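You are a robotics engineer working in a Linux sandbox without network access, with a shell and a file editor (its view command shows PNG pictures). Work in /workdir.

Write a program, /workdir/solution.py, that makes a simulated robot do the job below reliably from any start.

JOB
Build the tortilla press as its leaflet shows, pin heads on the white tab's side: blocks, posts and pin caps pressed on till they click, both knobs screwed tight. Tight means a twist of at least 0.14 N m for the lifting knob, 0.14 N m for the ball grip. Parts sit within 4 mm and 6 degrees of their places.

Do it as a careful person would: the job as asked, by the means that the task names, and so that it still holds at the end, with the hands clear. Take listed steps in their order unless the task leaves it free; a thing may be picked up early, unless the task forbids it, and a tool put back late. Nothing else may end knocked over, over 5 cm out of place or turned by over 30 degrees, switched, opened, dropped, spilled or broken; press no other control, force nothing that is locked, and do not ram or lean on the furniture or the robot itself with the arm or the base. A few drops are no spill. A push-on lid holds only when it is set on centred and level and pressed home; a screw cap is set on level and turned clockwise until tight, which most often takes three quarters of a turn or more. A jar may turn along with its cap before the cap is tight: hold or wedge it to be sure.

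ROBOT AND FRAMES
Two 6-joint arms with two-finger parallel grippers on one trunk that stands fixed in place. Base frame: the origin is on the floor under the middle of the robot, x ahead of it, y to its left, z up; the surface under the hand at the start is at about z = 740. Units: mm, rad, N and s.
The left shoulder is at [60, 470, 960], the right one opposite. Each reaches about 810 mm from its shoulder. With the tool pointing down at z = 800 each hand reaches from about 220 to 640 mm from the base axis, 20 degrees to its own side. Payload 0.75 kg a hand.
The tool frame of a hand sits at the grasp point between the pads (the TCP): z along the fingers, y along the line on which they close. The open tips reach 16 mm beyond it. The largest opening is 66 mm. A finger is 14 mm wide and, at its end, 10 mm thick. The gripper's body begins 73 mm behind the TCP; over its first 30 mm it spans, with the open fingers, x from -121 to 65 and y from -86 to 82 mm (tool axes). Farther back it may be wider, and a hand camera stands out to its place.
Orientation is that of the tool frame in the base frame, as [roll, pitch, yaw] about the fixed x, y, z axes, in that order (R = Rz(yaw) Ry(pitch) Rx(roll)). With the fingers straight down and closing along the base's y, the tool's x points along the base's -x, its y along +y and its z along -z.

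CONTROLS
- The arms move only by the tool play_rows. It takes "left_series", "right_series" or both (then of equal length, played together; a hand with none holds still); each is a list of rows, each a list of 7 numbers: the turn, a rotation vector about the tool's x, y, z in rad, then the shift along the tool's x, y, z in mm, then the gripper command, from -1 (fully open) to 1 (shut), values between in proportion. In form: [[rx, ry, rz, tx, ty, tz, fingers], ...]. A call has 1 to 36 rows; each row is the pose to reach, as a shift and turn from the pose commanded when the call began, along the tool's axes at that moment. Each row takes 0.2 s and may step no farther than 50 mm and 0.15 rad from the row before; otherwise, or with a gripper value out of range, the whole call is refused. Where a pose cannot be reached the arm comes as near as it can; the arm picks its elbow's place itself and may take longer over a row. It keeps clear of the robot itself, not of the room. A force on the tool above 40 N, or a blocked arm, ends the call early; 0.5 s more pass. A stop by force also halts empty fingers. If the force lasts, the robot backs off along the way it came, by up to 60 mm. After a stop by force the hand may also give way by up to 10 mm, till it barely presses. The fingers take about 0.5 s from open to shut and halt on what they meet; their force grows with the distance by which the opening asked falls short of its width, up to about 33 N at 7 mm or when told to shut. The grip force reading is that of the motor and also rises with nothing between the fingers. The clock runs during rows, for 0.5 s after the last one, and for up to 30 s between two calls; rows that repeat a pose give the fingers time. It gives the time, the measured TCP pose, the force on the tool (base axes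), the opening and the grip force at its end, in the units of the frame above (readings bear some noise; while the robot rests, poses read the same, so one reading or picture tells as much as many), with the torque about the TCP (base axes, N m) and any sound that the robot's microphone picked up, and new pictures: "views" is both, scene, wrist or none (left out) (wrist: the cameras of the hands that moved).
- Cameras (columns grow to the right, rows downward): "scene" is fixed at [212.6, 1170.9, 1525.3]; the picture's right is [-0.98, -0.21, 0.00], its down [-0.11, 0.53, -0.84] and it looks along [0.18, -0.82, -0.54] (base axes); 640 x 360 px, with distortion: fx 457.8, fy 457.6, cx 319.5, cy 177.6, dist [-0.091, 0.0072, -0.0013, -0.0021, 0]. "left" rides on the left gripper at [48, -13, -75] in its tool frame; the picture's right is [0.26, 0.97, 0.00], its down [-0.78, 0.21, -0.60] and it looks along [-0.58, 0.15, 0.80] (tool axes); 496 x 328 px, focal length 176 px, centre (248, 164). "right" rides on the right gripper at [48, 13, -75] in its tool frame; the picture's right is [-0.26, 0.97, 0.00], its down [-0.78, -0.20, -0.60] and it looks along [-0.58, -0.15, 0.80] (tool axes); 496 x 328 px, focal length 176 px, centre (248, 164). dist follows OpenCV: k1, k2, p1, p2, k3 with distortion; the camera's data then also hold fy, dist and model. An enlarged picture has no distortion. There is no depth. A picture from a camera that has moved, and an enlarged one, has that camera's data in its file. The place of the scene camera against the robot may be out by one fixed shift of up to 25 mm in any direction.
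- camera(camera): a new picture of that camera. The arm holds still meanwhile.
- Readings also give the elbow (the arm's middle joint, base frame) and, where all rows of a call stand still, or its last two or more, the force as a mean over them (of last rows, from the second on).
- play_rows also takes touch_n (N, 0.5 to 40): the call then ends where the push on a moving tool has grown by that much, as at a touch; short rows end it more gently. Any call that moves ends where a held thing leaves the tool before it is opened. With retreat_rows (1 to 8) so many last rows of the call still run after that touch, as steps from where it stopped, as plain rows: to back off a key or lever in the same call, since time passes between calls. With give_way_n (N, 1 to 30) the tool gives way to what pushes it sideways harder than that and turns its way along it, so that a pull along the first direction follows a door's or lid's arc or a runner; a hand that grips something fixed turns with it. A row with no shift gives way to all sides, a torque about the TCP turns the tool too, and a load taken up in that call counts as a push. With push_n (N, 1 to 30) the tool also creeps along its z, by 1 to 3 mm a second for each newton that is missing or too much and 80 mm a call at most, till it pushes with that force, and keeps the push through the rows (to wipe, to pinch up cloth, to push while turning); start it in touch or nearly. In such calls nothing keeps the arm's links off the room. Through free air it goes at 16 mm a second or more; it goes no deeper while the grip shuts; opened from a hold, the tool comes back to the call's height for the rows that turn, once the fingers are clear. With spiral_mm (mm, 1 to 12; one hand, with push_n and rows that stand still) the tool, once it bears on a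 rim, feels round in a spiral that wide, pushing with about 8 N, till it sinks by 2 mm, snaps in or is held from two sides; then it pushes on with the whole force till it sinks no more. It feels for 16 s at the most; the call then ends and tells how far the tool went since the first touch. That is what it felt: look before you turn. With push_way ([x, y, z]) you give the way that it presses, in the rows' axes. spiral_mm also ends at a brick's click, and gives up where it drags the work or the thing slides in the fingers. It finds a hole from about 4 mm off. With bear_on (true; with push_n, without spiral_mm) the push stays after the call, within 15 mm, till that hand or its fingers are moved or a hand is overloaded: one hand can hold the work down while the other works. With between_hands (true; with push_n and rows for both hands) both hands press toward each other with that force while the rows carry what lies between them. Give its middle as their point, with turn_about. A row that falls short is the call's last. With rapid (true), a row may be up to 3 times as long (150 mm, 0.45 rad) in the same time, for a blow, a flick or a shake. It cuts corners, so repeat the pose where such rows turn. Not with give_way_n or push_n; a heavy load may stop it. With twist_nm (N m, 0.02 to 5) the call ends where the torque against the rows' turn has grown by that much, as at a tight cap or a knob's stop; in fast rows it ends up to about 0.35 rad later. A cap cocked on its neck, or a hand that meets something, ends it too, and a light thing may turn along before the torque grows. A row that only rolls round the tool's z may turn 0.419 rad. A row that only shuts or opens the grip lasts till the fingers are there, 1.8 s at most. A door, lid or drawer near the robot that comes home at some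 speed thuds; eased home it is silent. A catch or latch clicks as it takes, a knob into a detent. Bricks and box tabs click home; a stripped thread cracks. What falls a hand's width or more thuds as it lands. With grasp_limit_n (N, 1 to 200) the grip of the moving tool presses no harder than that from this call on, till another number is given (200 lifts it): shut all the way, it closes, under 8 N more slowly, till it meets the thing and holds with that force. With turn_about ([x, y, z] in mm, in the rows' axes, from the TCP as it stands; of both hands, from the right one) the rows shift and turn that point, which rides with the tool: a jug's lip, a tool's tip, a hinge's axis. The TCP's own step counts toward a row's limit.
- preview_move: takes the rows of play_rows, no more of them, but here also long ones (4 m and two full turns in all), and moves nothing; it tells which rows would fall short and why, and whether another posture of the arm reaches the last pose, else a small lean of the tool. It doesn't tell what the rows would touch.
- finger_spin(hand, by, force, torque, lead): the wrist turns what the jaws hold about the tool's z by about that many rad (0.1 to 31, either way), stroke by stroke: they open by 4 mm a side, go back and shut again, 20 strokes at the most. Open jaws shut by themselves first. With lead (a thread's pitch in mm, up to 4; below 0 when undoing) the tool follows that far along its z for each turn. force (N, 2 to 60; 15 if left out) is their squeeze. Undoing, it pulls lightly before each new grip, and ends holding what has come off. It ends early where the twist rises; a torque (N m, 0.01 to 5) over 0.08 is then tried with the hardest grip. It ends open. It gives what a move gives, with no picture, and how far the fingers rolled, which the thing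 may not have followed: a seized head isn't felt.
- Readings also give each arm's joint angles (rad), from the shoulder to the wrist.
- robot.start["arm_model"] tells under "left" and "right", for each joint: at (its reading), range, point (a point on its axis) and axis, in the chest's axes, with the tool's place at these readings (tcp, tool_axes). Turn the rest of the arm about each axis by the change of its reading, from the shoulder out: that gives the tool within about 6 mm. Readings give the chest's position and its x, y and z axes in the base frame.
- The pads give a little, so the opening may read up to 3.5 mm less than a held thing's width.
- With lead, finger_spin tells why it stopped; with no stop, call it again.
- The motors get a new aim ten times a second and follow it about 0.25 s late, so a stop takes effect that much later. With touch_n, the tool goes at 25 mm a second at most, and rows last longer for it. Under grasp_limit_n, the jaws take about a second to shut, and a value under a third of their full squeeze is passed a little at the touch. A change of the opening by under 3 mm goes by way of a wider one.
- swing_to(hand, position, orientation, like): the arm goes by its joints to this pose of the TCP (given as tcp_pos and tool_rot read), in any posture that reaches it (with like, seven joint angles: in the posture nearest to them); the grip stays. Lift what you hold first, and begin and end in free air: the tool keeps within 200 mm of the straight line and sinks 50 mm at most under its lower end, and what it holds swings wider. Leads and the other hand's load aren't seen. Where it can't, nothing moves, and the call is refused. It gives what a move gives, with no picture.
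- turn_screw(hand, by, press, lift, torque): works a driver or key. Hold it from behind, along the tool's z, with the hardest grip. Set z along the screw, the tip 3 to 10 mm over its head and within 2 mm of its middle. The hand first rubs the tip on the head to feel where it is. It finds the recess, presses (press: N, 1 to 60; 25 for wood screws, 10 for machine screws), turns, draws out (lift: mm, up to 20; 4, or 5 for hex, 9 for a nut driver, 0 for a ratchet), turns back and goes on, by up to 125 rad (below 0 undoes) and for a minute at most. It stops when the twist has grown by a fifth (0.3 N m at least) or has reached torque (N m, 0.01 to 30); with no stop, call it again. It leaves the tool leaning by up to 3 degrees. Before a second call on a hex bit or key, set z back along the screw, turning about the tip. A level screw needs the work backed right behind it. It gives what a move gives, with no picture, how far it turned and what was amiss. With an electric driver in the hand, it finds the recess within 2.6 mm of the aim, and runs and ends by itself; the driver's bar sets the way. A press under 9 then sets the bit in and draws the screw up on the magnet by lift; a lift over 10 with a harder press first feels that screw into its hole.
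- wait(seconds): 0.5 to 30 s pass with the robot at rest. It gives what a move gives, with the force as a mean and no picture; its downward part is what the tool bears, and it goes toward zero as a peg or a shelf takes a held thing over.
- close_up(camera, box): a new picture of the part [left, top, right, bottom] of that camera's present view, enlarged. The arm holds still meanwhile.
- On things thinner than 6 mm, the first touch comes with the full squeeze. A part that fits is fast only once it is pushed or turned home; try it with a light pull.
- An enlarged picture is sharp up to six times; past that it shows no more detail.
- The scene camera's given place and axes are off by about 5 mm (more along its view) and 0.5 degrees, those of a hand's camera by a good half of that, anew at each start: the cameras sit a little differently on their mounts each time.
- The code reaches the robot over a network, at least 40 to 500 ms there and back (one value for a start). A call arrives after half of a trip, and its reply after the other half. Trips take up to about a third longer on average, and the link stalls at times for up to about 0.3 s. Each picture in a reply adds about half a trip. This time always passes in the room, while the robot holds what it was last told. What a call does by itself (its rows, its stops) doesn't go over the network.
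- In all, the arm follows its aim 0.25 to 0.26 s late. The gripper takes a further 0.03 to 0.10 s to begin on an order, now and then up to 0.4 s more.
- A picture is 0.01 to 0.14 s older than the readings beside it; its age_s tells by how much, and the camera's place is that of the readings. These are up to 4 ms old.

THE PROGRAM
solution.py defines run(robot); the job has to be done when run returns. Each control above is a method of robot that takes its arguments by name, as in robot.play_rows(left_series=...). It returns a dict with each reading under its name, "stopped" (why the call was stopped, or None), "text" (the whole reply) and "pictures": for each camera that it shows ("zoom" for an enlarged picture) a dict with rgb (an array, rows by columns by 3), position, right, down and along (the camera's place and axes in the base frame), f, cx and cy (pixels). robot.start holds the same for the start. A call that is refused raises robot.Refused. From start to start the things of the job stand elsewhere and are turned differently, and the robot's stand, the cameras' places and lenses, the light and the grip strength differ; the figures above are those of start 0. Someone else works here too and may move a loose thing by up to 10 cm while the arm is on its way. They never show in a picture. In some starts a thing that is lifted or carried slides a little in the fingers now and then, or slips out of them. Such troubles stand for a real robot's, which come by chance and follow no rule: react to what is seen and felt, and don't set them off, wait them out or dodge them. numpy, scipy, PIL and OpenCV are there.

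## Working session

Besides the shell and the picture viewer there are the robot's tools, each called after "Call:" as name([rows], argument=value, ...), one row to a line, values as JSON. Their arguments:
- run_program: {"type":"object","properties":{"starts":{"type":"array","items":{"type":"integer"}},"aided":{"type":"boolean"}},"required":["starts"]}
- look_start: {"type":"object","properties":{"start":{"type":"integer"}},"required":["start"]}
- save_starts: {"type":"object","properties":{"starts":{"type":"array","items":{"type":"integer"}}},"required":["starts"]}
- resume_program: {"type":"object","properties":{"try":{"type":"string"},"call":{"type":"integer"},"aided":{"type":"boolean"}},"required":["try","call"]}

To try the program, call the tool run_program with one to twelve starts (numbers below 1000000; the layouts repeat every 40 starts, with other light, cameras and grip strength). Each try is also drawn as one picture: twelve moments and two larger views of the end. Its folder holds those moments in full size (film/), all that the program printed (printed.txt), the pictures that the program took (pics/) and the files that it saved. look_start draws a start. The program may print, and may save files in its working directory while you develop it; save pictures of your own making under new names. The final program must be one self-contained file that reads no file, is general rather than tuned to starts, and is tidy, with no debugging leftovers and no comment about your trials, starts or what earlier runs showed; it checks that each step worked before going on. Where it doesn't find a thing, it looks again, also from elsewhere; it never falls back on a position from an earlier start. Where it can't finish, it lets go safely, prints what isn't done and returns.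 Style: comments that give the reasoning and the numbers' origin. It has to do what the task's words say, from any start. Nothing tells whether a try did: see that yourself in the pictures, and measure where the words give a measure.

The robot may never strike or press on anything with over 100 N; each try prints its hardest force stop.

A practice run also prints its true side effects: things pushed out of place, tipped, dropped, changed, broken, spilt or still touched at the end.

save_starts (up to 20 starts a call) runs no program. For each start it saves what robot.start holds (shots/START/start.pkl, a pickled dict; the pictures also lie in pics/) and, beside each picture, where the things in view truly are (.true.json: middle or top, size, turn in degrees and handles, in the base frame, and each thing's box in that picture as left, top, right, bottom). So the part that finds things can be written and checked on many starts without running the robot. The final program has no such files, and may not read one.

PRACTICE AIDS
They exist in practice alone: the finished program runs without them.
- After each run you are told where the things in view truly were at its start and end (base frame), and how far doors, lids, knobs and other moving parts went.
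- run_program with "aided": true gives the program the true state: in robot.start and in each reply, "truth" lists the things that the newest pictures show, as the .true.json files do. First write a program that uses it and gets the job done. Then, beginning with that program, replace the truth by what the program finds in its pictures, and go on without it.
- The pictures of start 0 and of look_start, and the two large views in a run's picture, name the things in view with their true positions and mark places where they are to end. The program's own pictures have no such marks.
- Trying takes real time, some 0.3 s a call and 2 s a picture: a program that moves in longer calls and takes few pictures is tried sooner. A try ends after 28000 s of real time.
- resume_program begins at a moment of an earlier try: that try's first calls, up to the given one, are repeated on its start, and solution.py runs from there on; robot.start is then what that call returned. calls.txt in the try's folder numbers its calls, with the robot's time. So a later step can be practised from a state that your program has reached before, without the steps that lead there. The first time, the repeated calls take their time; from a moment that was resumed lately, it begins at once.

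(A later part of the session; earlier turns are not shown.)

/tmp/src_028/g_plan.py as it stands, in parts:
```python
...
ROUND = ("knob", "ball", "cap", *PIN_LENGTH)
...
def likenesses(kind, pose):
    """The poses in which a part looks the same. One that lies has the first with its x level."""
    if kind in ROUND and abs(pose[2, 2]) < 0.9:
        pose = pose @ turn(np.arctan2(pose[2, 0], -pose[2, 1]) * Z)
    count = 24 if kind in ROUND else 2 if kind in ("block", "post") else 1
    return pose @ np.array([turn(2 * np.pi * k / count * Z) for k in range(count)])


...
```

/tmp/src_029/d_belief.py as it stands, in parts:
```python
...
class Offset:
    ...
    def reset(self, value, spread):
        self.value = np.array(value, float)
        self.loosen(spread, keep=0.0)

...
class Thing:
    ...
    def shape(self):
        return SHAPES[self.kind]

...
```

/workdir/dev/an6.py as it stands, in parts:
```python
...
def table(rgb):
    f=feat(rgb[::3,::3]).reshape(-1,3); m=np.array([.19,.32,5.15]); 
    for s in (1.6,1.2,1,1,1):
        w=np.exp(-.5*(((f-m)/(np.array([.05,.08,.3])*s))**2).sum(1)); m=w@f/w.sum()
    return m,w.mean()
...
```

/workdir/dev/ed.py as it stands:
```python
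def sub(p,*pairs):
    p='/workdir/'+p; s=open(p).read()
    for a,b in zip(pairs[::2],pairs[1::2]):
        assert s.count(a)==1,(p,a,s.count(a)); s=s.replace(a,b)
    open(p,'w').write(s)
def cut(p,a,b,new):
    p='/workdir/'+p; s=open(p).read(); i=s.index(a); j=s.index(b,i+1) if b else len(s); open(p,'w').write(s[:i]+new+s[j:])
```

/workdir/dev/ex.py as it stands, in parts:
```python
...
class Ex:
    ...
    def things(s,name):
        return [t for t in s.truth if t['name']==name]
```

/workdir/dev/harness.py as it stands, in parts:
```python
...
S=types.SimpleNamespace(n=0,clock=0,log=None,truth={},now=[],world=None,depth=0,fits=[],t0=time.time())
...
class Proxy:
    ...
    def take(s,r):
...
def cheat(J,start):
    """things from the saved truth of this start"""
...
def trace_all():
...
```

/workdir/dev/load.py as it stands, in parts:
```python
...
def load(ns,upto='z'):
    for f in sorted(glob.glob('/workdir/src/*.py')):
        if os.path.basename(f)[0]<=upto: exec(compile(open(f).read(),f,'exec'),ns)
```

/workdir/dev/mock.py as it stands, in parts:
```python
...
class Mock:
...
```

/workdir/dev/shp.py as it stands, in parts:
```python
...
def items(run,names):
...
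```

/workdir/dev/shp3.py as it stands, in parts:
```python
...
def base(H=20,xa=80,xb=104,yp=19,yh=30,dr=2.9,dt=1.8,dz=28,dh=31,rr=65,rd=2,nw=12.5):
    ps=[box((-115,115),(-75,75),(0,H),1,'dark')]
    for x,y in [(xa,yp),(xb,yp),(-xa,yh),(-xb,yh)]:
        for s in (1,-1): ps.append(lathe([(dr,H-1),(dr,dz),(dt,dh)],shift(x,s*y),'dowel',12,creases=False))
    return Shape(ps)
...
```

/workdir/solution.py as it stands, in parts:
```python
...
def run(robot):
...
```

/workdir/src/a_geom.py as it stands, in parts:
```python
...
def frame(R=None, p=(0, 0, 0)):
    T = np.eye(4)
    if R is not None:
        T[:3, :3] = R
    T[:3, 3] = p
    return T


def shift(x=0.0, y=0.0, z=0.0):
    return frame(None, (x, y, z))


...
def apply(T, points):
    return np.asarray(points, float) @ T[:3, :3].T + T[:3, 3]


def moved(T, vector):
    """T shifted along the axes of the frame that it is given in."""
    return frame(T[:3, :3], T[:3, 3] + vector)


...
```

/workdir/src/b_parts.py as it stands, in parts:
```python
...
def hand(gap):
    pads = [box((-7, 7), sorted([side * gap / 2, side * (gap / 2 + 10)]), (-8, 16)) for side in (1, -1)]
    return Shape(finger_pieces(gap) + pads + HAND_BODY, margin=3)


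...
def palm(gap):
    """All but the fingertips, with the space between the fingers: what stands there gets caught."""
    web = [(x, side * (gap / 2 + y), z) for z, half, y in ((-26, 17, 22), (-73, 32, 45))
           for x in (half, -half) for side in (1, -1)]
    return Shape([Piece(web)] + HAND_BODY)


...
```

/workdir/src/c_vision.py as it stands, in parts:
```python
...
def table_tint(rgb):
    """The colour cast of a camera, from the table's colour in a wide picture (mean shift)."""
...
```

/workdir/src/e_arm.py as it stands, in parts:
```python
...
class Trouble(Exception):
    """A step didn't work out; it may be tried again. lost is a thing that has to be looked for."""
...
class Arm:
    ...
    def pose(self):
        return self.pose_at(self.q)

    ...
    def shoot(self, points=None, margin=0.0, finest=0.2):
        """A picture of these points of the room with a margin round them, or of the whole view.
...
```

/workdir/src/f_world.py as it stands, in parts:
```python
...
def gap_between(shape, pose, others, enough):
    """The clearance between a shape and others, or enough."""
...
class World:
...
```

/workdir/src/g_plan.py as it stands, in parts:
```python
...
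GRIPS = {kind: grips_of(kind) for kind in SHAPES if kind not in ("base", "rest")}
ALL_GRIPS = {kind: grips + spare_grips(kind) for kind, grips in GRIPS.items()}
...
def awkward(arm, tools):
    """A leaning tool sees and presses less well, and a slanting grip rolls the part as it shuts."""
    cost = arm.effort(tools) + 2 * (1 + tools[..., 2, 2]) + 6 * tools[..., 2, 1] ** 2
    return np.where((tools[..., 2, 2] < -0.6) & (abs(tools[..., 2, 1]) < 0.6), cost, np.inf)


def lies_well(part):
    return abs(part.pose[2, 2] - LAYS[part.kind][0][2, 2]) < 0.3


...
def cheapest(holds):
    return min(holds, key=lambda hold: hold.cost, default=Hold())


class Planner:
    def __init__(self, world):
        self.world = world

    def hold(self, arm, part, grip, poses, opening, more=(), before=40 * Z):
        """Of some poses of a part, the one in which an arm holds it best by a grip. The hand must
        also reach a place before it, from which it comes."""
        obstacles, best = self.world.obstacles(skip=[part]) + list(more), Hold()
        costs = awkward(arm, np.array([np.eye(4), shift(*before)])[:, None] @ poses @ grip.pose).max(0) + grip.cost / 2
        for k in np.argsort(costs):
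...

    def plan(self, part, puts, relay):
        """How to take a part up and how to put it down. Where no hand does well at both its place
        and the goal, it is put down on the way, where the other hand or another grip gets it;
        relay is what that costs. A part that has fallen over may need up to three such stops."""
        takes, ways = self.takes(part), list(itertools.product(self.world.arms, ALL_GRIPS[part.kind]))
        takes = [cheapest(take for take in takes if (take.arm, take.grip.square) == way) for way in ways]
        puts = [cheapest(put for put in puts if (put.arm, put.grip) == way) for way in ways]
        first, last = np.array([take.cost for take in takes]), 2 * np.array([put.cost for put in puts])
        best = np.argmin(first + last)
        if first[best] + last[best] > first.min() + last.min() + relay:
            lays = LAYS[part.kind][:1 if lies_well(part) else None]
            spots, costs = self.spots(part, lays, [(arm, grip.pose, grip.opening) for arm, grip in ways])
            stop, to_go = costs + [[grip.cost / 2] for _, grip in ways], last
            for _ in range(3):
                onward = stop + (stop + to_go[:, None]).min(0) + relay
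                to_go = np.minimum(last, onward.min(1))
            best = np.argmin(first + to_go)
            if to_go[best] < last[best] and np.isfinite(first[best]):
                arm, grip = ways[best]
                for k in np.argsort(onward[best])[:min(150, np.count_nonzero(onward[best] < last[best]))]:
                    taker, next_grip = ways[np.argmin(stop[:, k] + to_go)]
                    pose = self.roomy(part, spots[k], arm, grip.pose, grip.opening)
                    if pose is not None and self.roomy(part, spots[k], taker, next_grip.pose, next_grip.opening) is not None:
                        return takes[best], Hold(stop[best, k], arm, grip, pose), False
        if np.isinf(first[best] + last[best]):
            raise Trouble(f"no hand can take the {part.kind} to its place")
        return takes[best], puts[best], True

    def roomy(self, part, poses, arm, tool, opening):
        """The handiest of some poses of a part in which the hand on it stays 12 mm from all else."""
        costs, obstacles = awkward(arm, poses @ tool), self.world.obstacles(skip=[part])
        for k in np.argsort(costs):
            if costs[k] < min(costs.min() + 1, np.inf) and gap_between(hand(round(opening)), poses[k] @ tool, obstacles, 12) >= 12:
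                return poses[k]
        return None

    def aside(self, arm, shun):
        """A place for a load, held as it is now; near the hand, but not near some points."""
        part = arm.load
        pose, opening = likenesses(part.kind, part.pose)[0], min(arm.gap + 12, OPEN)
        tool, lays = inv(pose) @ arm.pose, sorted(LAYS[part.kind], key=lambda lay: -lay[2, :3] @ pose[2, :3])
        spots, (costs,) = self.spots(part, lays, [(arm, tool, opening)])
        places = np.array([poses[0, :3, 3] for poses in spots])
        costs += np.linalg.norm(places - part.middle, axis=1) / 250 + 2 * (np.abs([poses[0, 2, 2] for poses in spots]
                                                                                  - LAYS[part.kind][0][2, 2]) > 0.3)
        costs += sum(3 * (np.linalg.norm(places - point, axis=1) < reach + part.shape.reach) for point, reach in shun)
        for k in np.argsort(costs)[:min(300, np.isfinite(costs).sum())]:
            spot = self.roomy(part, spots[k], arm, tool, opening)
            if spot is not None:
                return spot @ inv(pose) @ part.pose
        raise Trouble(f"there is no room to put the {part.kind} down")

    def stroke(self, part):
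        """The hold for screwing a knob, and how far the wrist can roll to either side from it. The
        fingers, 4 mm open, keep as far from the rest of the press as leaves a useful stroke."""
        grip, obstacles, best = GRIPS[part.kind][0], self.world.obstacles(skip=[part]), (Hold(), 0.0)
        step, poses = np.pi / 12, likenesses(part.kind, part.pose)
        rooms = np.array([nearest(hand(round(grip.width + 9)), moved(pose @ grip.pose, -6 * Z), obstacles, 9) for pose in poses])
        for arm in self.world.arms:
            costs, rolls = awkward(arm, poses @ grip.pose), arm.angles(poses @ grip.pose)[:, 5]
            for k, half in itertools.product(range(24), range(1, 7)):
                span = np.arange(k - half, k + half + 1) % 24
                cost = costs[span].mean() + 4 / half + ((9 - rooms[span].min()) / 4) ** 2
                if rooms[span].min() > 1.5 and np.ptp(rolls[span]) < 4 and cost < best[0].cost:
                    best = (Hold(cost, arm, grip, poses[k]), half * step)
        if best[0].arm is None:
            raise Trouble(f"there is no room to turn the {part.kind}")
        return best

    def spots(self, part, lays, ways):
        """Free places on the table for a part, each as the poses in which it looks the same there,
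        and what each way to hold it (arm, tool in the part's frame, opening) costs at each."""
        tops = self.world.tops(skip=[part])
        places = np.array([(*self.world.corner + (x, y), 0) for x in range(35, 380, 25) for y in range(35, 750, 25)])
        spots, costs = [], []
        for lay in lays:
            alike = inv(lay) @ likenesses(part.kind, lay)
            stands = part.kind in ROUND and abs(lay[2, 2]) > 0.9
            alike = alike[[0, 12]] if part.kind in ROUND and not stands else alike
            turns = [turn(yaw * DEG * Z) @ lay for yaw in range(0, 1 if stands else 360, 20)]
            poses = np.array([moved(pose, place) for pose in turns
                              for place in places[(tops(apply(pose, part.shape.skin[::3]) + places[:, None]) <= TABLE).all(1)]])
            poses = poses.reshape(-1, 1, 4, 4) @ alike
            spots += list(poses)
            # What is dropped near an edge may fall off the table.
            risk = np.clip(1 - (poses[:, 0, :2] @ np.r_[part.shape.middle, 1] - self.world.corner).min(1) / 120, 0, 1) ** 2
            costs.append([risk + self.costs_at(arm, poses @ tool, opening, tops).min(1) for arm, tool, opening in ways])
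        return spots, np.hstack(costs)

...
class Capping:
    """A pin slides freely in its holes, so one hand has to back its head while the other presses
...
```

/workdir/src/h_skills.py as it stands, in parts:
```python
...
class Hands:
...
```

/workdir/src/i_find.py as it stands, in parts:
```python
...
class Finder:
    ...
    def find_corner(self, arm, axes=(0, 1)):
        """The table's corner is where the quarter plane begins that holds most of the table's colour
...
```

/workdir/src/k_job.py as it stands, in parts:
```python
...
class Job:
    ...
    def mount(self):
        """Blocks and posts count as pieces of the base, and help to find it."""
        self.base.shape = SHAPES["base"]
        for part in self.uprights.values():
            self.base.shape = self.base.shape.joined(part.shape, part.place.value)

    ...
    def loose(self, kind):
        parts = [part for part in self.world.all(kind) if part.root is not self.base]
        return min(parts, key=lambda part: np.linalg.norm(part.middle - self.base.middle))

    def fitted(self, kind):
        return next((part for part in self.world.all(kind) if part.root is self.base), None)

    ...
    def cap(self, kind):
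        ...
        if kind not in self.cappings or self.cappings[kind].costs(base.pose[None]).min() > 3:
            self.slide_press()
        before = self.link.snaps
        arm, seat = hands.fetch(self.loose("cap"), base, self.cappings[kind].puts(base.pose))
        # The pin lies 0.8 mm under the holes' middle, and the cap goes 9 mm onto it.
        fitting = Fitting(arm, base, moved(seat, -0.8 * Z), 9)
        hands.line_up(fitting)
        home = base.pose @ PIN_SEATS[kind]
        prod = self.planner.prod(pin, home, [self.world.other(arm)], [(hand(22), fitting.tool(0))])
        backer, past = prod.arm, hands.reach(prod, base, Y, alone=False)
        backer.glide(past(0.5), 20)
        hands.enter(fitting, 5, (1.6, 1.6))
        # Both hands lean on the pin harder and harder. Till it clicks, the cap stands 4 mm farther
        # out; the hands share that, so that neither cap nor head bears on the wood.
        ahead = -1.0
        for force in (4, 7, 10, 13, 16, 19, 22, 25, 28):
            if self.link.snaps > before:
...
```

```bash
cd /workdir; diff /tmp/src_029/g_plan.py src/g_plan.py | grep -n -A25 "class Capping" | head -60; grep -n "class Capping" -A32 /tmp/src_029/*.py | head -60; grep -n "####\|plan \|OUT" /tmp/mock/0.txt | cut -c1-200 | tail -40
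```

```text
/tmp/src_029/g_plan.py:268:class Capping:
/tmp/src_029/g_plan.py-269-    """A pin slides freely in its holes, so one hand has to back its head while the other presses
/tmp/src_029/g_plan.py-270-    the cap on. These are the pairs of poses, on the press, in which the two hands keep clear of
/tmp/src_029/g_plan.py-271-    the press and of each other."""
/tmp/src_029/g_plan.py-272-
/tmp/src_029/g_plan.py-273-    def __init__(self, world, base, pin):
/tmp/src_029/g_plan.py-274-        self.arms, self.pin, self.seat = world.arms, pin, CAP_SEATS[pin.kind]
/tmp/src_029/g_plan.py-275-        press = [(thing.shape, inv(base.pose) @ thing.pose) for thing in world.things
/tmp/src_029/g_plan.py-276-                 if thing.root is base and thing is not pin]
/tmp/src_029/g_plan.py-277-
/tmp/src_029/g_plan.py-278-        def clear(tool, opening, room):
/tmp/src_029/g_plan.py-279-            return (gap_between(hand(opening), tool, press, room) >= room and gap_between(palm(opening), tool, press, 6) >= 6
/tmp/src_029/g_plan.py-280-                    and apply(tool, HAND_CORNERS)[:, 2].min() > 5)
/tmp/src_029/g_plan.py-281-
/tmp/src_029/g_plan.py-282-        self.holds = [(grip, seat) for seat in likenesses("cap", self.seat)[[0, 1, -1]] for grip in GRIPS["cap"]
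/tmp/src_029/g_plan.py-283-                      if clear(seat @ grip.pose, 22, 2)]
/tmp/src_029/g_plan.py-284-        stops = [PIN_SEATS[pin.kind] @ prod.pose for prod in PRODS[pin.kind]]
/tmp/src_029/g_plan.py-285-        self.stops = np.array([tool for tool in stops if clear(tool, 0, 3)])
/tmp/src_029/g_plan.py-286-        self.apart = np.array([[gap_between(hand(0), stop, [(hand(22), seat @ grip.pose)], 9) >= 9 for stop in self.stops]
/tmp/src_029/g_plan.py-287-                               for grip, seat in self.holds])
/tmp/src_029/g_plan.py-288-
/tmp/src_029/g_plan.py-289-    def costs(self, poses):
/tmp/src_029/g_plan.py-290-        """For poses of the press: the cost by pose, arm that holds the cap, and hold."""
/tmp/src_029/g_plan.py-291-        costs = np.full((len(poses), 2, len(self.holds)), np.inf)
/tmp/src_029/g_plan.py-292-        for side, arm in enumerate(self.arms):
/tmp/src_029/g_plan.py-293-            backing = np.array([awkward(self.arms[1 - side], poses @ stop) for stop in self.stops])
/tmp/src_029/g_plan.py-294-            for k, (grip, seat) in enumerate(self.holds):
/tmp/src_029/g_plan.py-295-                costs[:, side, k] = 2 * awkward(arm, poses @ seat @ grip.pose) + backing[self.apart[k]].min(0, initial=np.inf)
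/tmp/src_029/g_plan.py-296-        return costs
/tmp/src_029/g_plan.py-297-
/tmp/src_029/g_plan.py-298-    def puts(self, pose):
/tmp/src_029/g_plan.py-299-        costs = self.costs(pose[None])[0]
/tmp/src_029/g_plan.py-300-        return [Hold(costs[side, k] / 2, arm, grip, pose @ seat) for side, arm in enumerate(self.arms)
1:   0    0.0 #### step survey
3:   2    0.0 #### step upright 0
4:   2    0.0 plan block16 left width 16  0.9/24 > 0.2/24 [426.3 223.7 762. ]z[0. 0. 1.] True cpu 0.5
24:  17   30.4 #### step upright 1
25:  17   30.4 plan block15 right width 40  1.1/34 > 0.9/34 [305. -44. 740.]z[0. 0. 1.] False cpu 0.9
41:  30   64.0 plan block15 left width 40  0.1/0 > 0.0/0 [366.5 227.9 762. ]z[0. 0. 1.] True cpu 0.5
61:  45   97.4 #### step upright 2
62:  45   97.4 plan post13 right width 16  0.2/24 > 0.2/24 [402.5  40.9 762. ]z[0. 0. 1.] True cpu 1.1
82:  60  129.8 #### step upright 3
83:  60  129.8 plan post14 right width 16  0.1/12 > 0.2/12 [364.6  43.5 762. ]z[0. 0. 1.] True cpu 0.9
102:  74  156.6 #### step disc
103:  74  156.6 plan disc10 left width 15  0.0/0 > 0.2/0 [390. 134. 759.]z[0. 0. 1.] True cpu 0.5
122:  89  190.2 #### step plate
123:  89  190.2 plan plate9 left width 30  0.0/0 > 0.0/0 [390. 134. 764.]z[0. 0. 1.] True cpu 0.2
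144: 103  221.4 #### step pin long pin plate
147: 103  221.4  plan long pin19 right width 17  0.4/12 > 0.1/9 [293.6 -50.4 748.5]z[ 0.98  0.17 -0.05] False cpu 0.8
163: 115  246.4  plan long pin19 left width 17  0.4/3 > 1.5/0 [340.6 229.7 774. ]z[ 1.   -0.07  0.  ] True cpu 0.4
201: 141  308.4 #### step knob knob plate
203: 141  308.4 plan knob18 right width 24.5  0.0/0 > 0.3/0 [305. -19. 740.]z[0. 0. 1.] False cpu 1.4
219: 153  332.8 plan knob18 left width 24.5  0.0/0 > 1.0/0 [335.3  97.5 782. ]z[0. 0. 1.] True cpu 1.4
282: 203  438.8 #### step lever
283: 203  438.8 plan lever12 left width 20  0.7/24 > 0.3/24 [390.7 144.5 802. ]z[0. 0. 1.] True cpu 0.5
304: 217  467.2 #### step pin short pin lever
307: 217  467.2  plan short pin20 right width 17  0.3/12 > 1.1/12 [338.7  45.4 812. ]z[ 1.   -0.07  0.  ] True cpu 0.6
344: 242  528.2 #### step cap long pin
349: 242  528.2 #### TROUBLE ValueError('zero-size array to reduction operation minimum which has no identity') <genexpr>:283 < slide:283 < slide_press:330 < cap:347
```

```bash
cd /workdir; grep -n "####\|plan \|OUT" /tmp/mock/1.txt | cut -c1-200 | head -16;  grep -n "####\|plan \|OUT" /tmp/mock/3.txt | cut -c1-200 | head -40
```

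```text
1:   0    0.0 #### step survey
3:   2    0.0 #### step upright 0
4:   2    0.0 plan block16 right width 16  0.5/42 > 0.8/42 [ 365. -179.  740.]z[0. 0. 1.] False cpu 2.0
20:  14   25.8 plan block16 right width 16  0.5/42 > 0.8/42 [ 390. -179.  740.]z[0. 0. 1.] False cpu 1.8
35:  25   44.0 plan block16 right width 16  0.5/42 > 0.8/42 [ 390. -179.  740.]z[0. 0. 1.] False cpu 1.4
50:  36   62.2 plan block16 right width 16  0.5/42 > 0.8/42 [ 390. -179.  740.]z[0. 0. 1.] False cpu 1.7
65:  47   80.4 plan block16 right width 16  0.5/42 > 0.8/42 [ 390. -179.  740.]z[0. 0. 1.] False cpu 1.7
80:  58   98.6 plan block16 right width 16  0.5/42 > 0.8/42 [ 390. -179.  740.]z[0. 0. 1.] False cpu 1.5
95:  69  116.8 #### TROUBLE Trouble("the block didn't get to the right hand") fetch:140 < bring:158 < upright:167
107:  72  127.2 #### step upright 0
108:  72  127.2 plan block16 right width 16  0.5/42 > 0.8/42 [ 365. -179.  740.]z[0. 0. 1.] False cpu 1.3
124:  84  152.4 plan block16 right width 16  0.5/42 > 0.8/42 [ 390. -179.  740.]z[0. 0. 1.] False cpu 1.6
139:  95  170.6 plan block16 right width 16  0.5/42 > 0.8/42 [ 390. -179.  740.]z[0. 0. 1.] False cpu 1.4
154: 106  188.8 plan block16 right width 16  0.5/42 > 0.8/42 [ 390. -179.  740.]z[0. 0. 1.] False cpu 1.6
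169: 117  207.0 plan block16 right width 16  0.5/42 > 0.8/42 [ 390. -179.  740.]z[0. 0. 1.] False cpu 1.7
184: 128  225.2 plan block16 right width 16  0.5/42 > 0.8/42 [ 390. -179.  740.]z[0. 0. 1.] False cpu 1.6
1:   0    0.0 #### step survey
3:   2    0.0 #### step upright 0
4:   2    0.0 plan block15 right width 16  0.0/0 > 0.5/0 [283.  40. 740.]z[0. 0. 1.] False cpu 1.2
20:  14   27.2 plan block15 left width 16  0.0/0 > 0.0/0 [437.6 191.5 762. ]z[0. 0. 1.] True cpu 0.7
40:  29   58.2 #### step upright 1
41:  29   58.2 plan block16 right width 16  0.0/0 > 0.5/0 [283.  40. 740.]z[0. 0. 1.] False cpu 1.0
57:  41   83.4 plan block16 left width 16  0.0/0 > 0.0/0 [377.6 192.5 762. ]z[0. 0. 1.] True cpu 0.7
77:  56  114.2 #### step upright 2
78:  56  114.2 plan post14 left width 16  0.0/12 > 0.0/12 [423.4   7.7 762. ]z[0. 0. 1.] True cpu 0.9
97:  70  139.6 #### step upright 3
98:  70  139.6 plan post13 right width 16  0.5/24 > 0.3/24 [385.4   8.3 762. ]z[0. 0. 1.] True cpu 0.3
118:  85  171.4 #### step disc
119:  85  171.4 plan disc10 left width 15  0.0/0 > 0.2/0 [406. 100. 759.]z[0. 0. 1.] True cpu 0.2
138: 100  205.8 #### step plate
139: 100  205.8 plan plate9 left width 30  0.0/0 > 0.0/0 [406. 100. 764.]z[0. 0. 1.] True cpu 0.2
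160: 114  237.0 #### step pin long pin plate
163: 114  237.0  plan long pin19 right width 17  1.3/0 > 0.0/3 [ 444.4 -128.6  748.5]z[-0.98 -0.17 -0.05] False cpu 1.3
179: 126  266.6  plan long pin19 right width 17  0.3/3 > 0.0/3 [ 444.4 -128.6  748.5]z[-0.98 -0.17 -0.05] False cpu 1.4
194: 137  284.8  plan long pin19 right width 17  0.3/3 > 0.0/3 [ 444.4 -128.6  748.5]z[-0.98 -0.17 -0.05] False cpu 1.2
209: 148  303.0  plan long pin19 right width 17  0.3/3 > 0.0/3 [ 444.4 -128.6  748.5]z[-0.98 -0.17 -0.05] False cpu 1.4
224: 159  321.2  plan long pin19 right width 17  0.3/3 > 0.0/3 [ 444.4 -128.6  748.5]z[-0.98 -0.17 -0.05] False cpu 1.5
239: 170  339.4  plan long pin19 right width 17  0.3/3 > 0.0/3 [ 444.4 -128.6  748.5]z[-0.98 -0.17 -0.05] False cpu 1.3
255: 181  357.6 #### TROUBLE Trouble("the long pin didn't get to the right hand") fetch:140 < thread:255 < pin:245
267: 184  369.0 #### step pin long pin plate
270: 184  369.0  plan long pin19 right width 17  0.3/3 > 0.0/3 [ 444.4 -128.6  748.5]z[-0.98 -0.17 -0.05] False cpu 1.3
286: 196  395.2  plan long pin19 right width 17  0.3/3 > 0.0/3 [ 444.4 -128.6  748.5]z[-0.98 -0.17 -0.05] False cpu 1.3
301: 207  413.4  plan long pin19 right width 17  0.3/3 > 0.0/3 [ 444.4 -128.6  748.5]z[-0.98 -0.17 -0.05] False cpu 1.4
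316: 218  431.6  plan long pin19 right width 17  0.3/3 > 0.0/3 [ 444.4 -128.6  748.5]z[-0.98 -0.17 -0.05] False cpu 1.3
331: 229  449.8  plan long pin19 right width 17  0.3/3 > 0.0/3 [ 444.4 -128.6  748.5]z[-0.98 -0.17 -0.05] False cpu 1.3
346: 240  468.0  plan long pin19 right width 17  0.3/3 > 0.0/3 [ 444.4 -128.6  748.5]z[-0.98 -0.17 -0.05] False cpu 1.3
362: 251  486.2 #### TROUBLE Trouble("the long pin didn't get to the right hand") fetch:140 < thread:255 < pin:245
374: 254  497.8 #### step pin long pin plate
377: 254  497.8  plan long pin19 right width 17  0.3/3 > 0.0/3 [ 444.4 -128.6  748.5]z[-0.98 -0.17 -0.05] False cpu 1.1
393: 266  524.0  plan long pin19 right width 17  0.3/3 > 0.0/3 [ 444.4 -128.6  748.5]z[-0.98 -0.17 -0.05] False cpu 0.9
408: 277  542.2  plan long pin19 right width 17  0.3/3 > 0.0/3 [ 444.4 -128.6  748.5]z[-0.98 -0.17 -0.05] False cpu 0.9
423: 288  560.4  plan long pin19 right width 17  0.3/3 > 0.0/3 [ 444.4 -128.6  748.5]z[-0.98 -0.17 -0.05] False cpu 1.0
438: 299  578.6  plan long pin19 right width 17  0.3/3 > 0.0/3 [ 444.4 -128.6  748.5]z[-0.98 -0.17 -0.05] False cpu 1.0
453: 310  596.8  plan long pin19 right width 17  0.3/3 > 0.0/3 [ 444.4 -128.6  748.5]z[-0.98 -0.17 -0.05] False cpu 1.3
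469: 321  615.0 #### TROUBLE Trouble("the long pin didn't get to the right hand") fetch:140 < thread:255 < pin:245
481: 324  626.6 #### step pin long pin plate
```

```bash
cd /workdir/dev; cat > dbg1.py <<'E'
import mock
from mock import *
n=int(sys.argv[1]); stop_at=int(sys.argv[2])
World.see=lambda *a,**k:True; World.find_fingers=lambda *a:True
def survey(J): cheat(J,n); a=J.world.arms[1]; a.tint=table_tint(a.shoot().rgb); J.finder.find_corner(a); J.surveyed=True
Job.survey=survey; trace_all(); S.log=open('/tmp/dbg.txt','w')
g=Hands.straddle
def straddle(self,part,take): S.take=take; return g(self,part,take)
Hands.straddle=straddle
pl=Planner.plan
def plan(self,part,puts,relay):
    if S.n>=stop_at:
        def tr(frame,ev,arg):
            if frame.f_code.co_name!='plan' or 'src' not in frame.f_code.co_filename: return None
            def loc(frame,ev,arg):
                if ev=='return':
                    L=frame.f_locals; ways=L['ways']; k=L['k']
                    print('part',part.pose[:3,3],'spot',L['spots'][k][0][:3,3])
                    for i,(a,gr) in enumerate(ways):
                        if np.isfinite(min(L['first'][i],L['stop'][i,k])): print(i,a.side,gr.width,gr.pose[:3,2].round(2),gr.pose[:3,3].round(0),*(f'{x:.2f}' for x in(L['first'][i],L['stop'][i,k],L['to_go'][i],L['last'][i])),'BEST'*int(i==L['best']),'TAKER'*int((a,gr)==(L['taker'],L['next_grip'])))
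                    sys.stdout.flush(); os._exit(0)
                return loc
            return loc
        sys.settrace(tr)
    return pl(self,part,puts,relay)
Planner.plan=plan
run(Proxy(Mock(n)))
E
python3 dbg1.py 1 25 | awk '$0!~/inf inf/' | grep -E "part|BEST|TAKER| 16 " | head -50; python3 dbg1.py 3 137 | head -50
```

```text
part [ 389.99 -179.01  740.  ] spot [ 390. -179.  740.]
56 right 16 [ 0.  0. -1.] [ 0.  0. 24.] 0.00 0.25 14.04 inf  
57 right 16 [ 0.21  0.   -0.98] [-2.  0. 25.] 0.04 0.29 14.09 inf  
58 right 16 [ 0.41  0.   -0.91] [-4.  0. 25.] 0.17 0.42 14.23 inf  
59 right 16 [ 0.56  0.   -0.83] [-6.  0. 25.] 0.34 0.59 9.10 inf  
60 right 16 [ 0.67  0.   -0.74] [-7.  0. 25.] 0.51 0.78 8.58 inf BEST TAKER
61 right 16 [-0.21  0.   -0.98] [ 2.  0. 25.] 0.04 0.29 14.09 inf  
62 right 16 [-0.41  0.   -0.91] [ 4.  0. 25.] 0.17 0.42 14.23 inf  
63 right 16 [-0.56  0.   -0.83] [ 6.  0. 25.] 0.34 0.59 14.45 inf  
part [ 444.38 -128.59  748.51] spot [ 444.39 -128.58  748.51]
24 right 17 [0. 1. 0.] [  0. -10.  -8.] 3.31 3.01 13.14 inf  
25 right 17 [ 0.    0.98 -0.21] [  0. -11.  -6.] 3.39 3.63 14.00 inf  
26 right 17 [ 0.    0.91 -0.41] [  0. -11.  -4.] 3.67 4.13 17.71 inf  
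27 right 17 [ 0.    0.83 -0.56] [  0. -11.  -2.] 5.33 inf 13.99 inf  
29 right 17 [0.   0.98 0.21] [  0. -11. -10.] 3.25 3.04 13.24 inf  
30 right 17 [0.   0.91 0.41] [  0. -11. -12.] 4.11 4.07 13.21 inf  
32 right 17 [0. 1. 0.] [  0. -10.  -8.] 0.31 0.01 10.03 inf BEST TAKER
33 right 17 [0.   0.98 0.21] [  0. -11. -10.] 0.27 0.04 10.26 inf  
34 right 17 [0.   0.91 0.41] [  0. -11. -12.] 1.16 1.08 10.21 inf  
37 right 17 [ 0.    0.98 -0.21] [  0. -11.  -6.] 0.36 0.63 11.06 inf  
38 right 17 [ 0.    0.91 -0.41] [  0. -11.  -4.] 0.61 1.13 14.71 inf  
39 right 17 [ 0.    0.83 -0.56] [  0. -11.  -2.] 3.32 inf 10.98 inf  
40 right 8 [0. 1. 0.] [  0. -12.  27.] 2.45 1.88 11.53 inf  
41 right 8 [ 0.    0.91 -0.41] [  0. -14.  31.] inf 2.66 11.46 inf  
43 right 8 [0.   0.91 0.41] [  0. -14.  23.] 1.78 inf 13.56 inf  
44 right 8 [0. 1. 0.] [  0. -12.  27.] 2.44 1.88 11.53 inf  
45 right 8 [0.   0.91 0.41] [  0. -14.  23.] 1.84 inf 13.56 inf  
47 right 8 [ 0.    0.91 -0.41] [  0. -14.  31.] inf 2.66 11.46 inf  
```

```bash
cd /workdir/dev; python3 - <<'E'
from ed import *
cut('src/g_plan.py','    def plan(self, part, puts, relay):','    def aside(self','''    def plan(self, part, puts, relay):
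        """How to take a part up, how to put it down, and whether that is at its goal. Where no hand
        does well at both its place and the goal, it is put down on the way, where the other hand or
        another grip gets it; relay is what that costs."""
        takes, ways = self.takes(part), list(itertools.product(self.world.arms, ALL_GRIPS[part.kind]))
        takes = [cheapest(take for take in takes if (take.arm, take.grip.square) == way) for way in ways]
        puts = [cheapest(put for put in puts if (put.arm, put.grip) == way) for way in ways]
        first, last = np.array([take.cost for take in takes]), 2 * np.array([put.cost for put in puts])
        best = np.argmin(first + last)
        if first[best] + last[best] > first.min() + last.min() + relay:
            lays = LAYS[part.kind][:1 if lies_well(part) else None]
            spots, costs = self.spots(part, lays, [(arm, grip.pose, grip.opening) for arm, grip in ways])
            costs, checked = costs + [[grip.cost / 2] for _, grip in ways], {}
            # These costs are rough. Those on the best route are checked, till that holds no surprise.
            for _ in range(400):
                route = best_route(first, costs, last, relay)
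                if route and all(stop in checked for stop in route):
                    return takes[route[0][0]], checked[route[0]], False
                if not route:
                    break
                for way, k in set(route) - set(checked):
                    checked[way, k] = self.stop(part, spots[k], *ways[way])
                    costs[way, k] = max(costs[way, k], checked[way, k].cost)
        if np.isinf(first[best] + last[best]):
            raise Trouble(f"no hand can take the {part.kind} to its place")
        return takes[best], puts[best], True

    def stop(self, part, poses, arm, grip):
        """A hold at a place on the table. The hand should stay 12 mm from all else there."""
        hold = self.hold(arm, part, grip, poses, grip.opening)
        if hold.arm:
            room = gap_between(hand(round(grip.opening)), hold.pose @ grip.pose, self.world.obstacles(skip=[part]), 12)
            hold.cost += ((12 - room) / 4) ** 2 if room > 5 else np.inf
        return hold

''')
sub('src/g_plan.py','''class Planner:
    def __init__''','''def best_route(first, costs, last, relay):
    """The cheapest way from a part's place to its goal with up to three stops, as (way to hold it,
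    spot) for each setting down and each taking up. first, costs and last tell what each way to hold
    it costs at its place, at each spot and at the goal."""
    to_go, onward, route = [last], [], []
    for _ in range(3):
        onward.append((costs + to_go[-1][:, None]).min(0) + relay)
        to_go.append(np.minimum(last, (costs + onward[-1]).min(1)))
    way = np.argmin(first + to_go[3])
    for stops in (3, 2, 1):
        if np.isfinite(first[way] + to_go[3][way]) or route:
            if to_go[stops][way] < last[way]:
                spot = np.argmin(costs[way] + onward[stops - 1])
                taker = np.argmin(costs[:, spot] + to_go[stops - 1])
                route, way = route + [(way, spot), (taker, spot)], taker
    return route


class Planner:
    def __init__''')
cut('src/g_plan.py','    for stops in (3, 2, 1):','    return route','''    for stops in (3, 2, 1) if np.isfinite(first[way] + to_go[3][way]) else ():
        if to_go[stops][way] < last[way]:
            spot = np.argmin(costs[way] + onward[stops - 1])
            taker = np.argmin(costs[:, spot] + to_go[stops - 1])
            route, way = route + [(way, spot), (taker, spot)], taker
''')
cut('src/g_plan.py','    def aside(self','    def stroke(','''    def aside(self, arm, shun):
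        """A place for a load, held as it is now; near the hand, but not near some points. If it has
        slid up between the fingers, it is let go up to 10 mm above the table."""
        part, obstacles = arm.load, self.world.obstacles(skip=[arm.load])
        pose, opening = likenesses(part.kind, part.pose)[0], round(min(arm.gap + 12, OPEN))
        tool, lays = inv(pose) @ arm.pose, []
        for lay in LAYS[part.kind]:
            lowest = max(apply(alike @ tool, hand(opening).corners)[:, 2].min() for alike in turned_on(part.kind, lay))
            lays.append(moved(lay, np.clip(TABLE + 2 - lowest, 0, 10) * Z))
        spots, (costs,) = self.spots(part, lays, [(arm, tool, opening)])
        places, tipped = np.array([poses[0, :3, 3] for poses in spots]), [not lies_well(part.kind, poses[0]) for poses in spots]
        costs += np.linalg.norm(places - part.middle, axis=1) / 250 + 2 * np.array(tipped)
        costs += sum(3 * (np.linalg.norm(places - point, axis=1) < reach + part.shape.reach) for point, reach in shun)
        for k in np.argsort(costs)[:min(300, np.isfinite(costs).sum())]:
            spot = spots[k][np.argmin(awkward(arm, spots[k] @ tool))]
            if gap_between(hand(opening), spot @ tool, obstacles, 10) >= 10:
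                return spot @ inv(pose) @ part.pose
        raise Trouble(f"there is no room to put the {part.kind} down")

''')
sub('src/g_plan.py','''def lies_well(part):
    return abs(part.pose[2, 2] - LAYS[part.kind][0][2, 2]) < 0.3
''','''def lies_well(kind, pose):
    return abs(pose[2, 2] - LAYS[kind][0][2, 2]) < 0.3


def turned_on(kind, lay):
    """The likenesses of a part on the table. A round one that lies is only taken from above."""
    poses = likenesses(kind, lay)
    return poses[[0, 12]] if kind in ROUND and abs(lay[2, 2]) < 0.9 else poses
''','1 if lies_well(part) else','1 if lies_well(part.kind, part.pose) else',
'''            alike = inv(lay) @ likenesses(part.kind, lay)
            stands = part.kind in ROUND and abs(lay[2, 2]) > 0.9
            alike = alike[[0, 12]] if part.kind in ROUND and not stands else alike
''','''            stands = part.kind in ROUND and abs(lay[2, 2]) > 0.9
''','poses = poses.reshape(-1, 1, 4, 4) @ alike','poses = poses.reshape(-1, 1, 4, 4) @ inv(lay) @ turned_on(part.kind, lay)')
E
grep -n lies_well *.py ../src/*.py
cat > dbg2.py <<'E'
from mock import *
n=0
World.see=lambda *a,**k:True
J=Job(Proxy(Mock(n))); w=S.world=J.world; cheat(J,n); base=J.base
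for k,(kind,seat) in enumerate(UPRIGHT_SEATS):
    p=J.loose(kind); w.things.remove(p); p.holder=base; p.place.reset(seat,0*np.eye(6)); J.uprights[k]=p
J.mount()
for kind,seat in (('disc',DISC_SEAT),('plate',PLATE_SEAT),('lever',LEVER_SEAT),*PIN_SEATS.items()):
    p=J.loose(kind); p.holder=base; p.place.reset(seat,0*np.eye(6))
p=J.loose('knob'); p.holder=J.fitted('plate'); p.place.reset(shift(*PLATE_STUD),0*np.eye(6))
for kind in PIN_LENGTH:
    pin=J.fitted(kind); press=[(t.shape,inv(base.pose)@t.pose) for t in w.things if t.root is base and t is not pin]
    for seat in likenesses('cap',CAP_SEATS[kind])[[0,1,-1]]:
        print(kind,[(round(gap_between(hand(22),seat@g.pose,press,9),1),round(gap_between(palm(22),seat@g.pose,press,9),1)) for g in GRIPS['cap']])
    c=Capping(w,base,pin); print(len(c.holds),len(c.stops),c.apart.sum(-1))
E
python3 dbg2.py | sed 's/np.float64//g'
```

```text
surv.py:43:        if th.kind not in('cap','long pin','short pin'): out.append(f'{th.kind} {e:.0f}'+('' if th.kind in ROUND else f'/{a:.0f}')+('' if lies_well(th) else ' LAY'))
../src/g_plan.py:109:def lies_well(kind, pose):
../src/g_plan.py:208:            lays = LAYS[part.kind][:1 if lies_well(part.kind, part.pose) else None]
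../src/g_plan.py:243:        places, tipped = np.array([poses[0, :3, 3] for poses in spots]), [not lies_well(part.kind, poses[0]) for poses in spots]
long pin [((1.7), 9), ((1.7), 9), ((1.7), 9), ((1.7), 9), ((1.6), 9), ((1.7), (6.4)), ((-5.9), (-6.2)), ((-1.6), (-14.9)), ((0.5), 9), ((-0.8), (6.4)), ((-2.8), (-6.2)), ((-4.0), (-14.9)), ((-4.2), (-19.8)), ((1.7), 9), ((1.7), 9), ((1.7), 9)]
long pin [((-0.5), 9), ((-0.5), 9), ((-0.6), 9), ((-1.0), 9), ((-2.9), 9), ((-0.3), (1.9)), ((-2.2), (-8.9)), ((-3.8), (-17.3)), ((-0.5), 9), ((-1.8), (1.9)), ((-3.2), (-8.9)), ((-4.0), (-17.3)), ((-4.4), (-2.6)), ((-0.5), 9), ((-0.6), 9), ((-1.7), 9)]
long pin [((1.6), 9), ((1.6), 9), ((1.6), 9), ((1.6), 9), ((1.6), 9), ((-0.3), (6.2)), ((-2.2), (-7.6)), ((-3.8), (-16.9)), ((0.5), 9), ((-1.8), (6.2)), ((-3.2), (-7.6)), ((-4.0), (-16.9)), ((-4.4), (-22.5)), ((1.6), 9), ((1.6), 9), ((1.6), 9)]
0 48 0.0
short pin [((2.8), 9), ((3.9), 9), ((3.2), 9), ((2.8), 9), ((2.8), 9), ((2.2), 9), ((-0.2), 9), ((-2.4), 9), ((0.5), 9), ((-1.6), 9), ((-3.2), 9), ((-4.0), 9), ((-4.5), (8.7)), ((2.9), 9), ((2.3), 9), ((2.0), 9)]
short pin [((2.3), 9), ((3.9), 9), ((3.2), 9), ((2.8), 9), ((2.8), 9), ((-0.8), 9), ((-3.2), 9), ((-3.8), (6.2)), ((0.5), 9), ((-1.6), 9), ((-3.2), 9), ((-4.0), (6.2)), ((-4.4), (8.7)), ((2.9), 9), ((2.3), 9), ((2.0), 9)]
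short pin [((2.3), 9), ((3.9), 9), ((3.2), 9), ((2.8), 9), ((2.8), 9), ((-0.8), 9), ((-3.2), 9), ((-3.8), (6.2)), ((0.5), 9), ((-1.6), 9), ((-3.2), 9), ((-4.0), (6.2)), ((-4.4), (2.2)), ((2.9), 9), ((2.3), 9), ((2.0), 9)]
25 57 [ 0  0  1 17 38  0  6 15 18  0  0  3 19 39  5 13 20  0  0  3 19 39  5 13 20]
```

```bash
cd /workdir/dev; sed -i 's/lies_well(th)/lies_well(th.kind,th.pose)/' surv.py; sed -i 's/clear(seat @ grip.pose, 22, 2)/clear(seat @ grip.pose, 21, 1.5)/; s/\[(hand(22), seat @ grip.pose)\]/[(hand(21), seat @ grip.pose)]/' ../src/g_plan.py; sed -i 's/hand(22), fitting/hand(21), fitting/' ../src/k_job.py; python3 dbg2.py | grep -v pin; (timeout 550 python3 mock.py 0 1 2 3 > /tmp/m0.txt 2>&1 &  timeout 550 python3 mock.py 12 13 14 15 > /tmp/m1.txt 2>&1; wait); cat /tmp/m0.txt /tmp/m1.txt | uniq -c
```

```text
17 48 [ 0  0 12 35 41  0 14 17 36  0  0 12 38 43 13 20 39]
25 57 [ 0  0  1 17 38  0  6 15 18  0  0  3 19 39  5 13 20  0  0  3 19 39  5 13 20]
      1 corner [ 245. -254.] base [390. 134.]
      8 cap the long pin: no hand can take the cap to its place
      1 Not done: cap the long pin; cap the short pin; screw the ball grip tight; set plate and lever straight
      1 0 260 565 cpu 159
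      1 corner [ 305. -239.] base [401. 105.]
      8 push the long pin in: no hand can take the long pin to its place
      1 Not done: push the long pin in; screw the lifting knob tight; lay the lever between the posts; push the short pin in; cap the long pin; cap the short pin; screw the ball grip tight; set plate and lever straight
      1 1 122 266 cpu 87
      1 corner [ 245. -227.] base [405.  98.]
      1 The tortilla press is built.
      1 2 372 853 cpu 59
      1 corner [ 248. -245.] base [406. 100.]
      1 The tortilla press is built.
      1 3 392 862 cpu 50
      1 corner [ 200. -308.] base [352.  48.]
      8 push the long pin in: no hand can take the long pin to its place
      1 Not done: push the long pin in; screw the lifting knob tight; lay the lever between the posts; push the short pin in; cap the long pin; cap the short pin; screw the ball grip tight; set plate and lever straight
      1 12 124 276 cpu 125
      1 corner [ 281. -206.] base [379. 157.]
      1 The tortilla press is built.
      1 13 362 798 cpu 68
      1 corner [ 233. -131.] base [353. 224.]
      8 cap the long pin: there is no room to slide the press to where both hands reach it
      1 Not done: cap the long pin; cap the short pin; screw the ball grip tight; set plate and lever straight
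      1 14 232 488 cpu 65
      1 corner [ 215. -224.] base [352. 147.]
      1 The tortilla press is built.
      1 15 332 729 cpu 46
```

```bash
cd /workdir; for n in 0 1 12 14; do echo == $n; grep -n "####\|plan \|OUT\|slide" /tmp/mock/$n.txt | cut -c1-170 | awk '/TROUBLE/{c++} c<1 || (c==1 && /TROUBLE/)' | tail -7; done; cat layouts.py; python3 - <<'E'
import json
for n in (0,1,12,14):
    d={}
    for c in ('scene','left','right'):
        for t in json.load(open(f'shots/{n}/pics/000_{c}.true.json'))['things']: d[t['name'],tuple(t['centre'])]=t
    print(n,[(k[0].split()[-1],int(k[1][0]),int(k[1][1]),round(t['yaw'])) for k,t in sorted(d.items())])
E
```

```text
== 0
304: 217  467.6 #### step pin short pin lever
305: 217  467.6 slide_true  lever (102.50 0 0) (1.30 2)
307: 217  467.6  plan short pin20 right width 17  0.3/12 > 1.1/12 [338.7  45.4 812. ]z[ 1.   -0.07  0.  ] True cpu 0.5
344: 242  528.6 #### step cap long pin
345: 242  528.6 slide_press 
346: 242  528.6  slide  base8 plate9 (Capping Capping)
364: 252  553.2 #### TROUBLE Trouble('no hand can take the cap to its place') plan:222 < fetch:134 < cap:349
== 1
118:  85  187.2 #### step disc
119:  85  187.2 plan disc10 left width 15  0.0/0 > 0.2/0 [401. 105. 759.]z[0. 0. 1.] True cpu 0.2
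138: 100  221.0 #### step plate
139: 100  221.0 plan plate9 left width 30  0.0/0 > 0.0/0 [401. 105. 764.]z[0. 0. 1.] True cpu 0.1
160: 114  252.2 #### step pin long pin plate
161: 114  252.2 slide_true  plate (-92.00 0 0) (1.30 2)
164: 114  252.2 #### TROUBLE Trouble('no hand can take the long pin to its place') plan:222 < fetch:134 < thread:255 < pin:245
== 12
118:  87  198.4 #### step disc
119:  87  198.4 plan disc10 left width 22  0.5/0 > 0.5/0 [352.  48. 759.]z[0. 0. 1.] True cpu 0.5
138: 102  233.2 #### step plate
139: 102  233.2 plan plate9 left width 30  0.0/0 > 0.0/0 [352.  48. 764.]z[0. 0. 1.] True cpu 0.2
160: 116  262.2 #### step pin long pin plate
161: 116  262.2 slide_true  plate (-92.00 0 0) (1.30 2)
164: 116  262.2 #### TROUBLE Trouble('no hand can take the long pin to its place') plan:222 < fetch:134 < thread:255 < pin:245
== 14
288: 201  424.4  plan short pin20 left width 17  1.1/12 > 1.0/12 [316.2 128.4 812. ]z[1.   0.09 0.  ] True cpu 0.9
323: 224  477.4 #### step cap long pin
324: 224  477.4 slide_press 
325: 224  477.4  slide  base8 plate9 (Capping Capping)
326: 224  477.4   !! Trouble('there is no room to slide the press to where both hands reach it')
327: 224  477.4  !! Trouble('there is no room to slide the press to where both hands reach it')
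328: 224  477.4 #### TROUBLE Trouble('there is no room to slide the press to where both hands reach it') slide:332 < slide_press:330 < cap:347
import json,glob,collections
for i in range(20):
    d={}
    for c in ('scene','left','right'):
        for t in json.load(open(f'shots/{i}/pics/000_{c}.true.json'))['things']:
            d[(t['name'],tuple(t['centre']))]=t['yaw']
    print(i,'; '.join(f"{k[0].split()[-1] if k[0]!='pressing disc' else 'disc'} {k[1][0]:.0f},{k[1][1]:.0f},{v:.0f}" for k,v in sorted(d.items()) if k[0] not in('long pin','short pin','pin cap')))
0 [('grip', 429, -183, 23), ('block', 449, -32, 87), ('block', 651, -144, -23), ('post', 306, -100, 25), ('post', 401, -62, -91), ('knob', 358, -156, 95), ('pin', 533, -49, 90), ('cap', 529, -150, 90), ('cap', 529, -116, 90), ('rest', 529, -99, -90), ('base', 390, 134, -94), ('lever', 555, 131, -101), ('disc', 525, 363, -85), ('pin', 522, -83, 90), ('plate', 347, 360, 88)]
1 [('grip', 532, -211, -7), ('block', 383, -176, -19), ('block', 669, -144, -136), ('post', 320, -92, 16), ('post', 411, -67, 36), ('knob', 387, -126, 28), ('pin', 529, -60, 90), ('cap', 525, -161, 90), ('cap', 525, -127, 90), ('rest', 525, -110, -90), ('base', 401, 105, -91), ('lever', 541, 111, -104), ('disc', 520, 375, -91), ('pin', 518, -94, 90), ('plate', 347, 388, -86), ('leaflet', 776, 173, -87)]
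12 [('grip', 662, -153, 102), ('block', 337, -212, -145), ('block', 570, -84, 95), ('post', 273, -190, -82), ('post', 343, -129, -99), ('knob', 556, -236, -11), ('pin', 438, -115, 97), ('cap', 442, -182, 97), ('cap', 446, -216, 97), ('rest', 440, -165, -83), ('base', 352, 48, -92), ('lever', 494, 92, -74), ('disc', 499, 290, -90), ('pin', 431, -150, 97), ('plate', 328, 335, -88), ('leaflet', 719, 113, -88)]
14 [('grip', 589, -65, -16), ('block', 413, -104, -174), ('block', 498, 157, -147), ('post', 376, -4, -84), ('post', 499, 278, 94), ('knob', 290, -77, -76), ('pin', 497, 58, 92), ('cap', 496, -10, 92), ('cap', 497, -44, 92), ('rest', 495, 7, -88), ('base', 353, 224, -85), ('lever', 560, 212, -93), ('disc', 549, 440, -90), ('pin', 487, 23, 92), ('plate', 374, 466, -95), ('leaflet', 754, 178, -89)]
```

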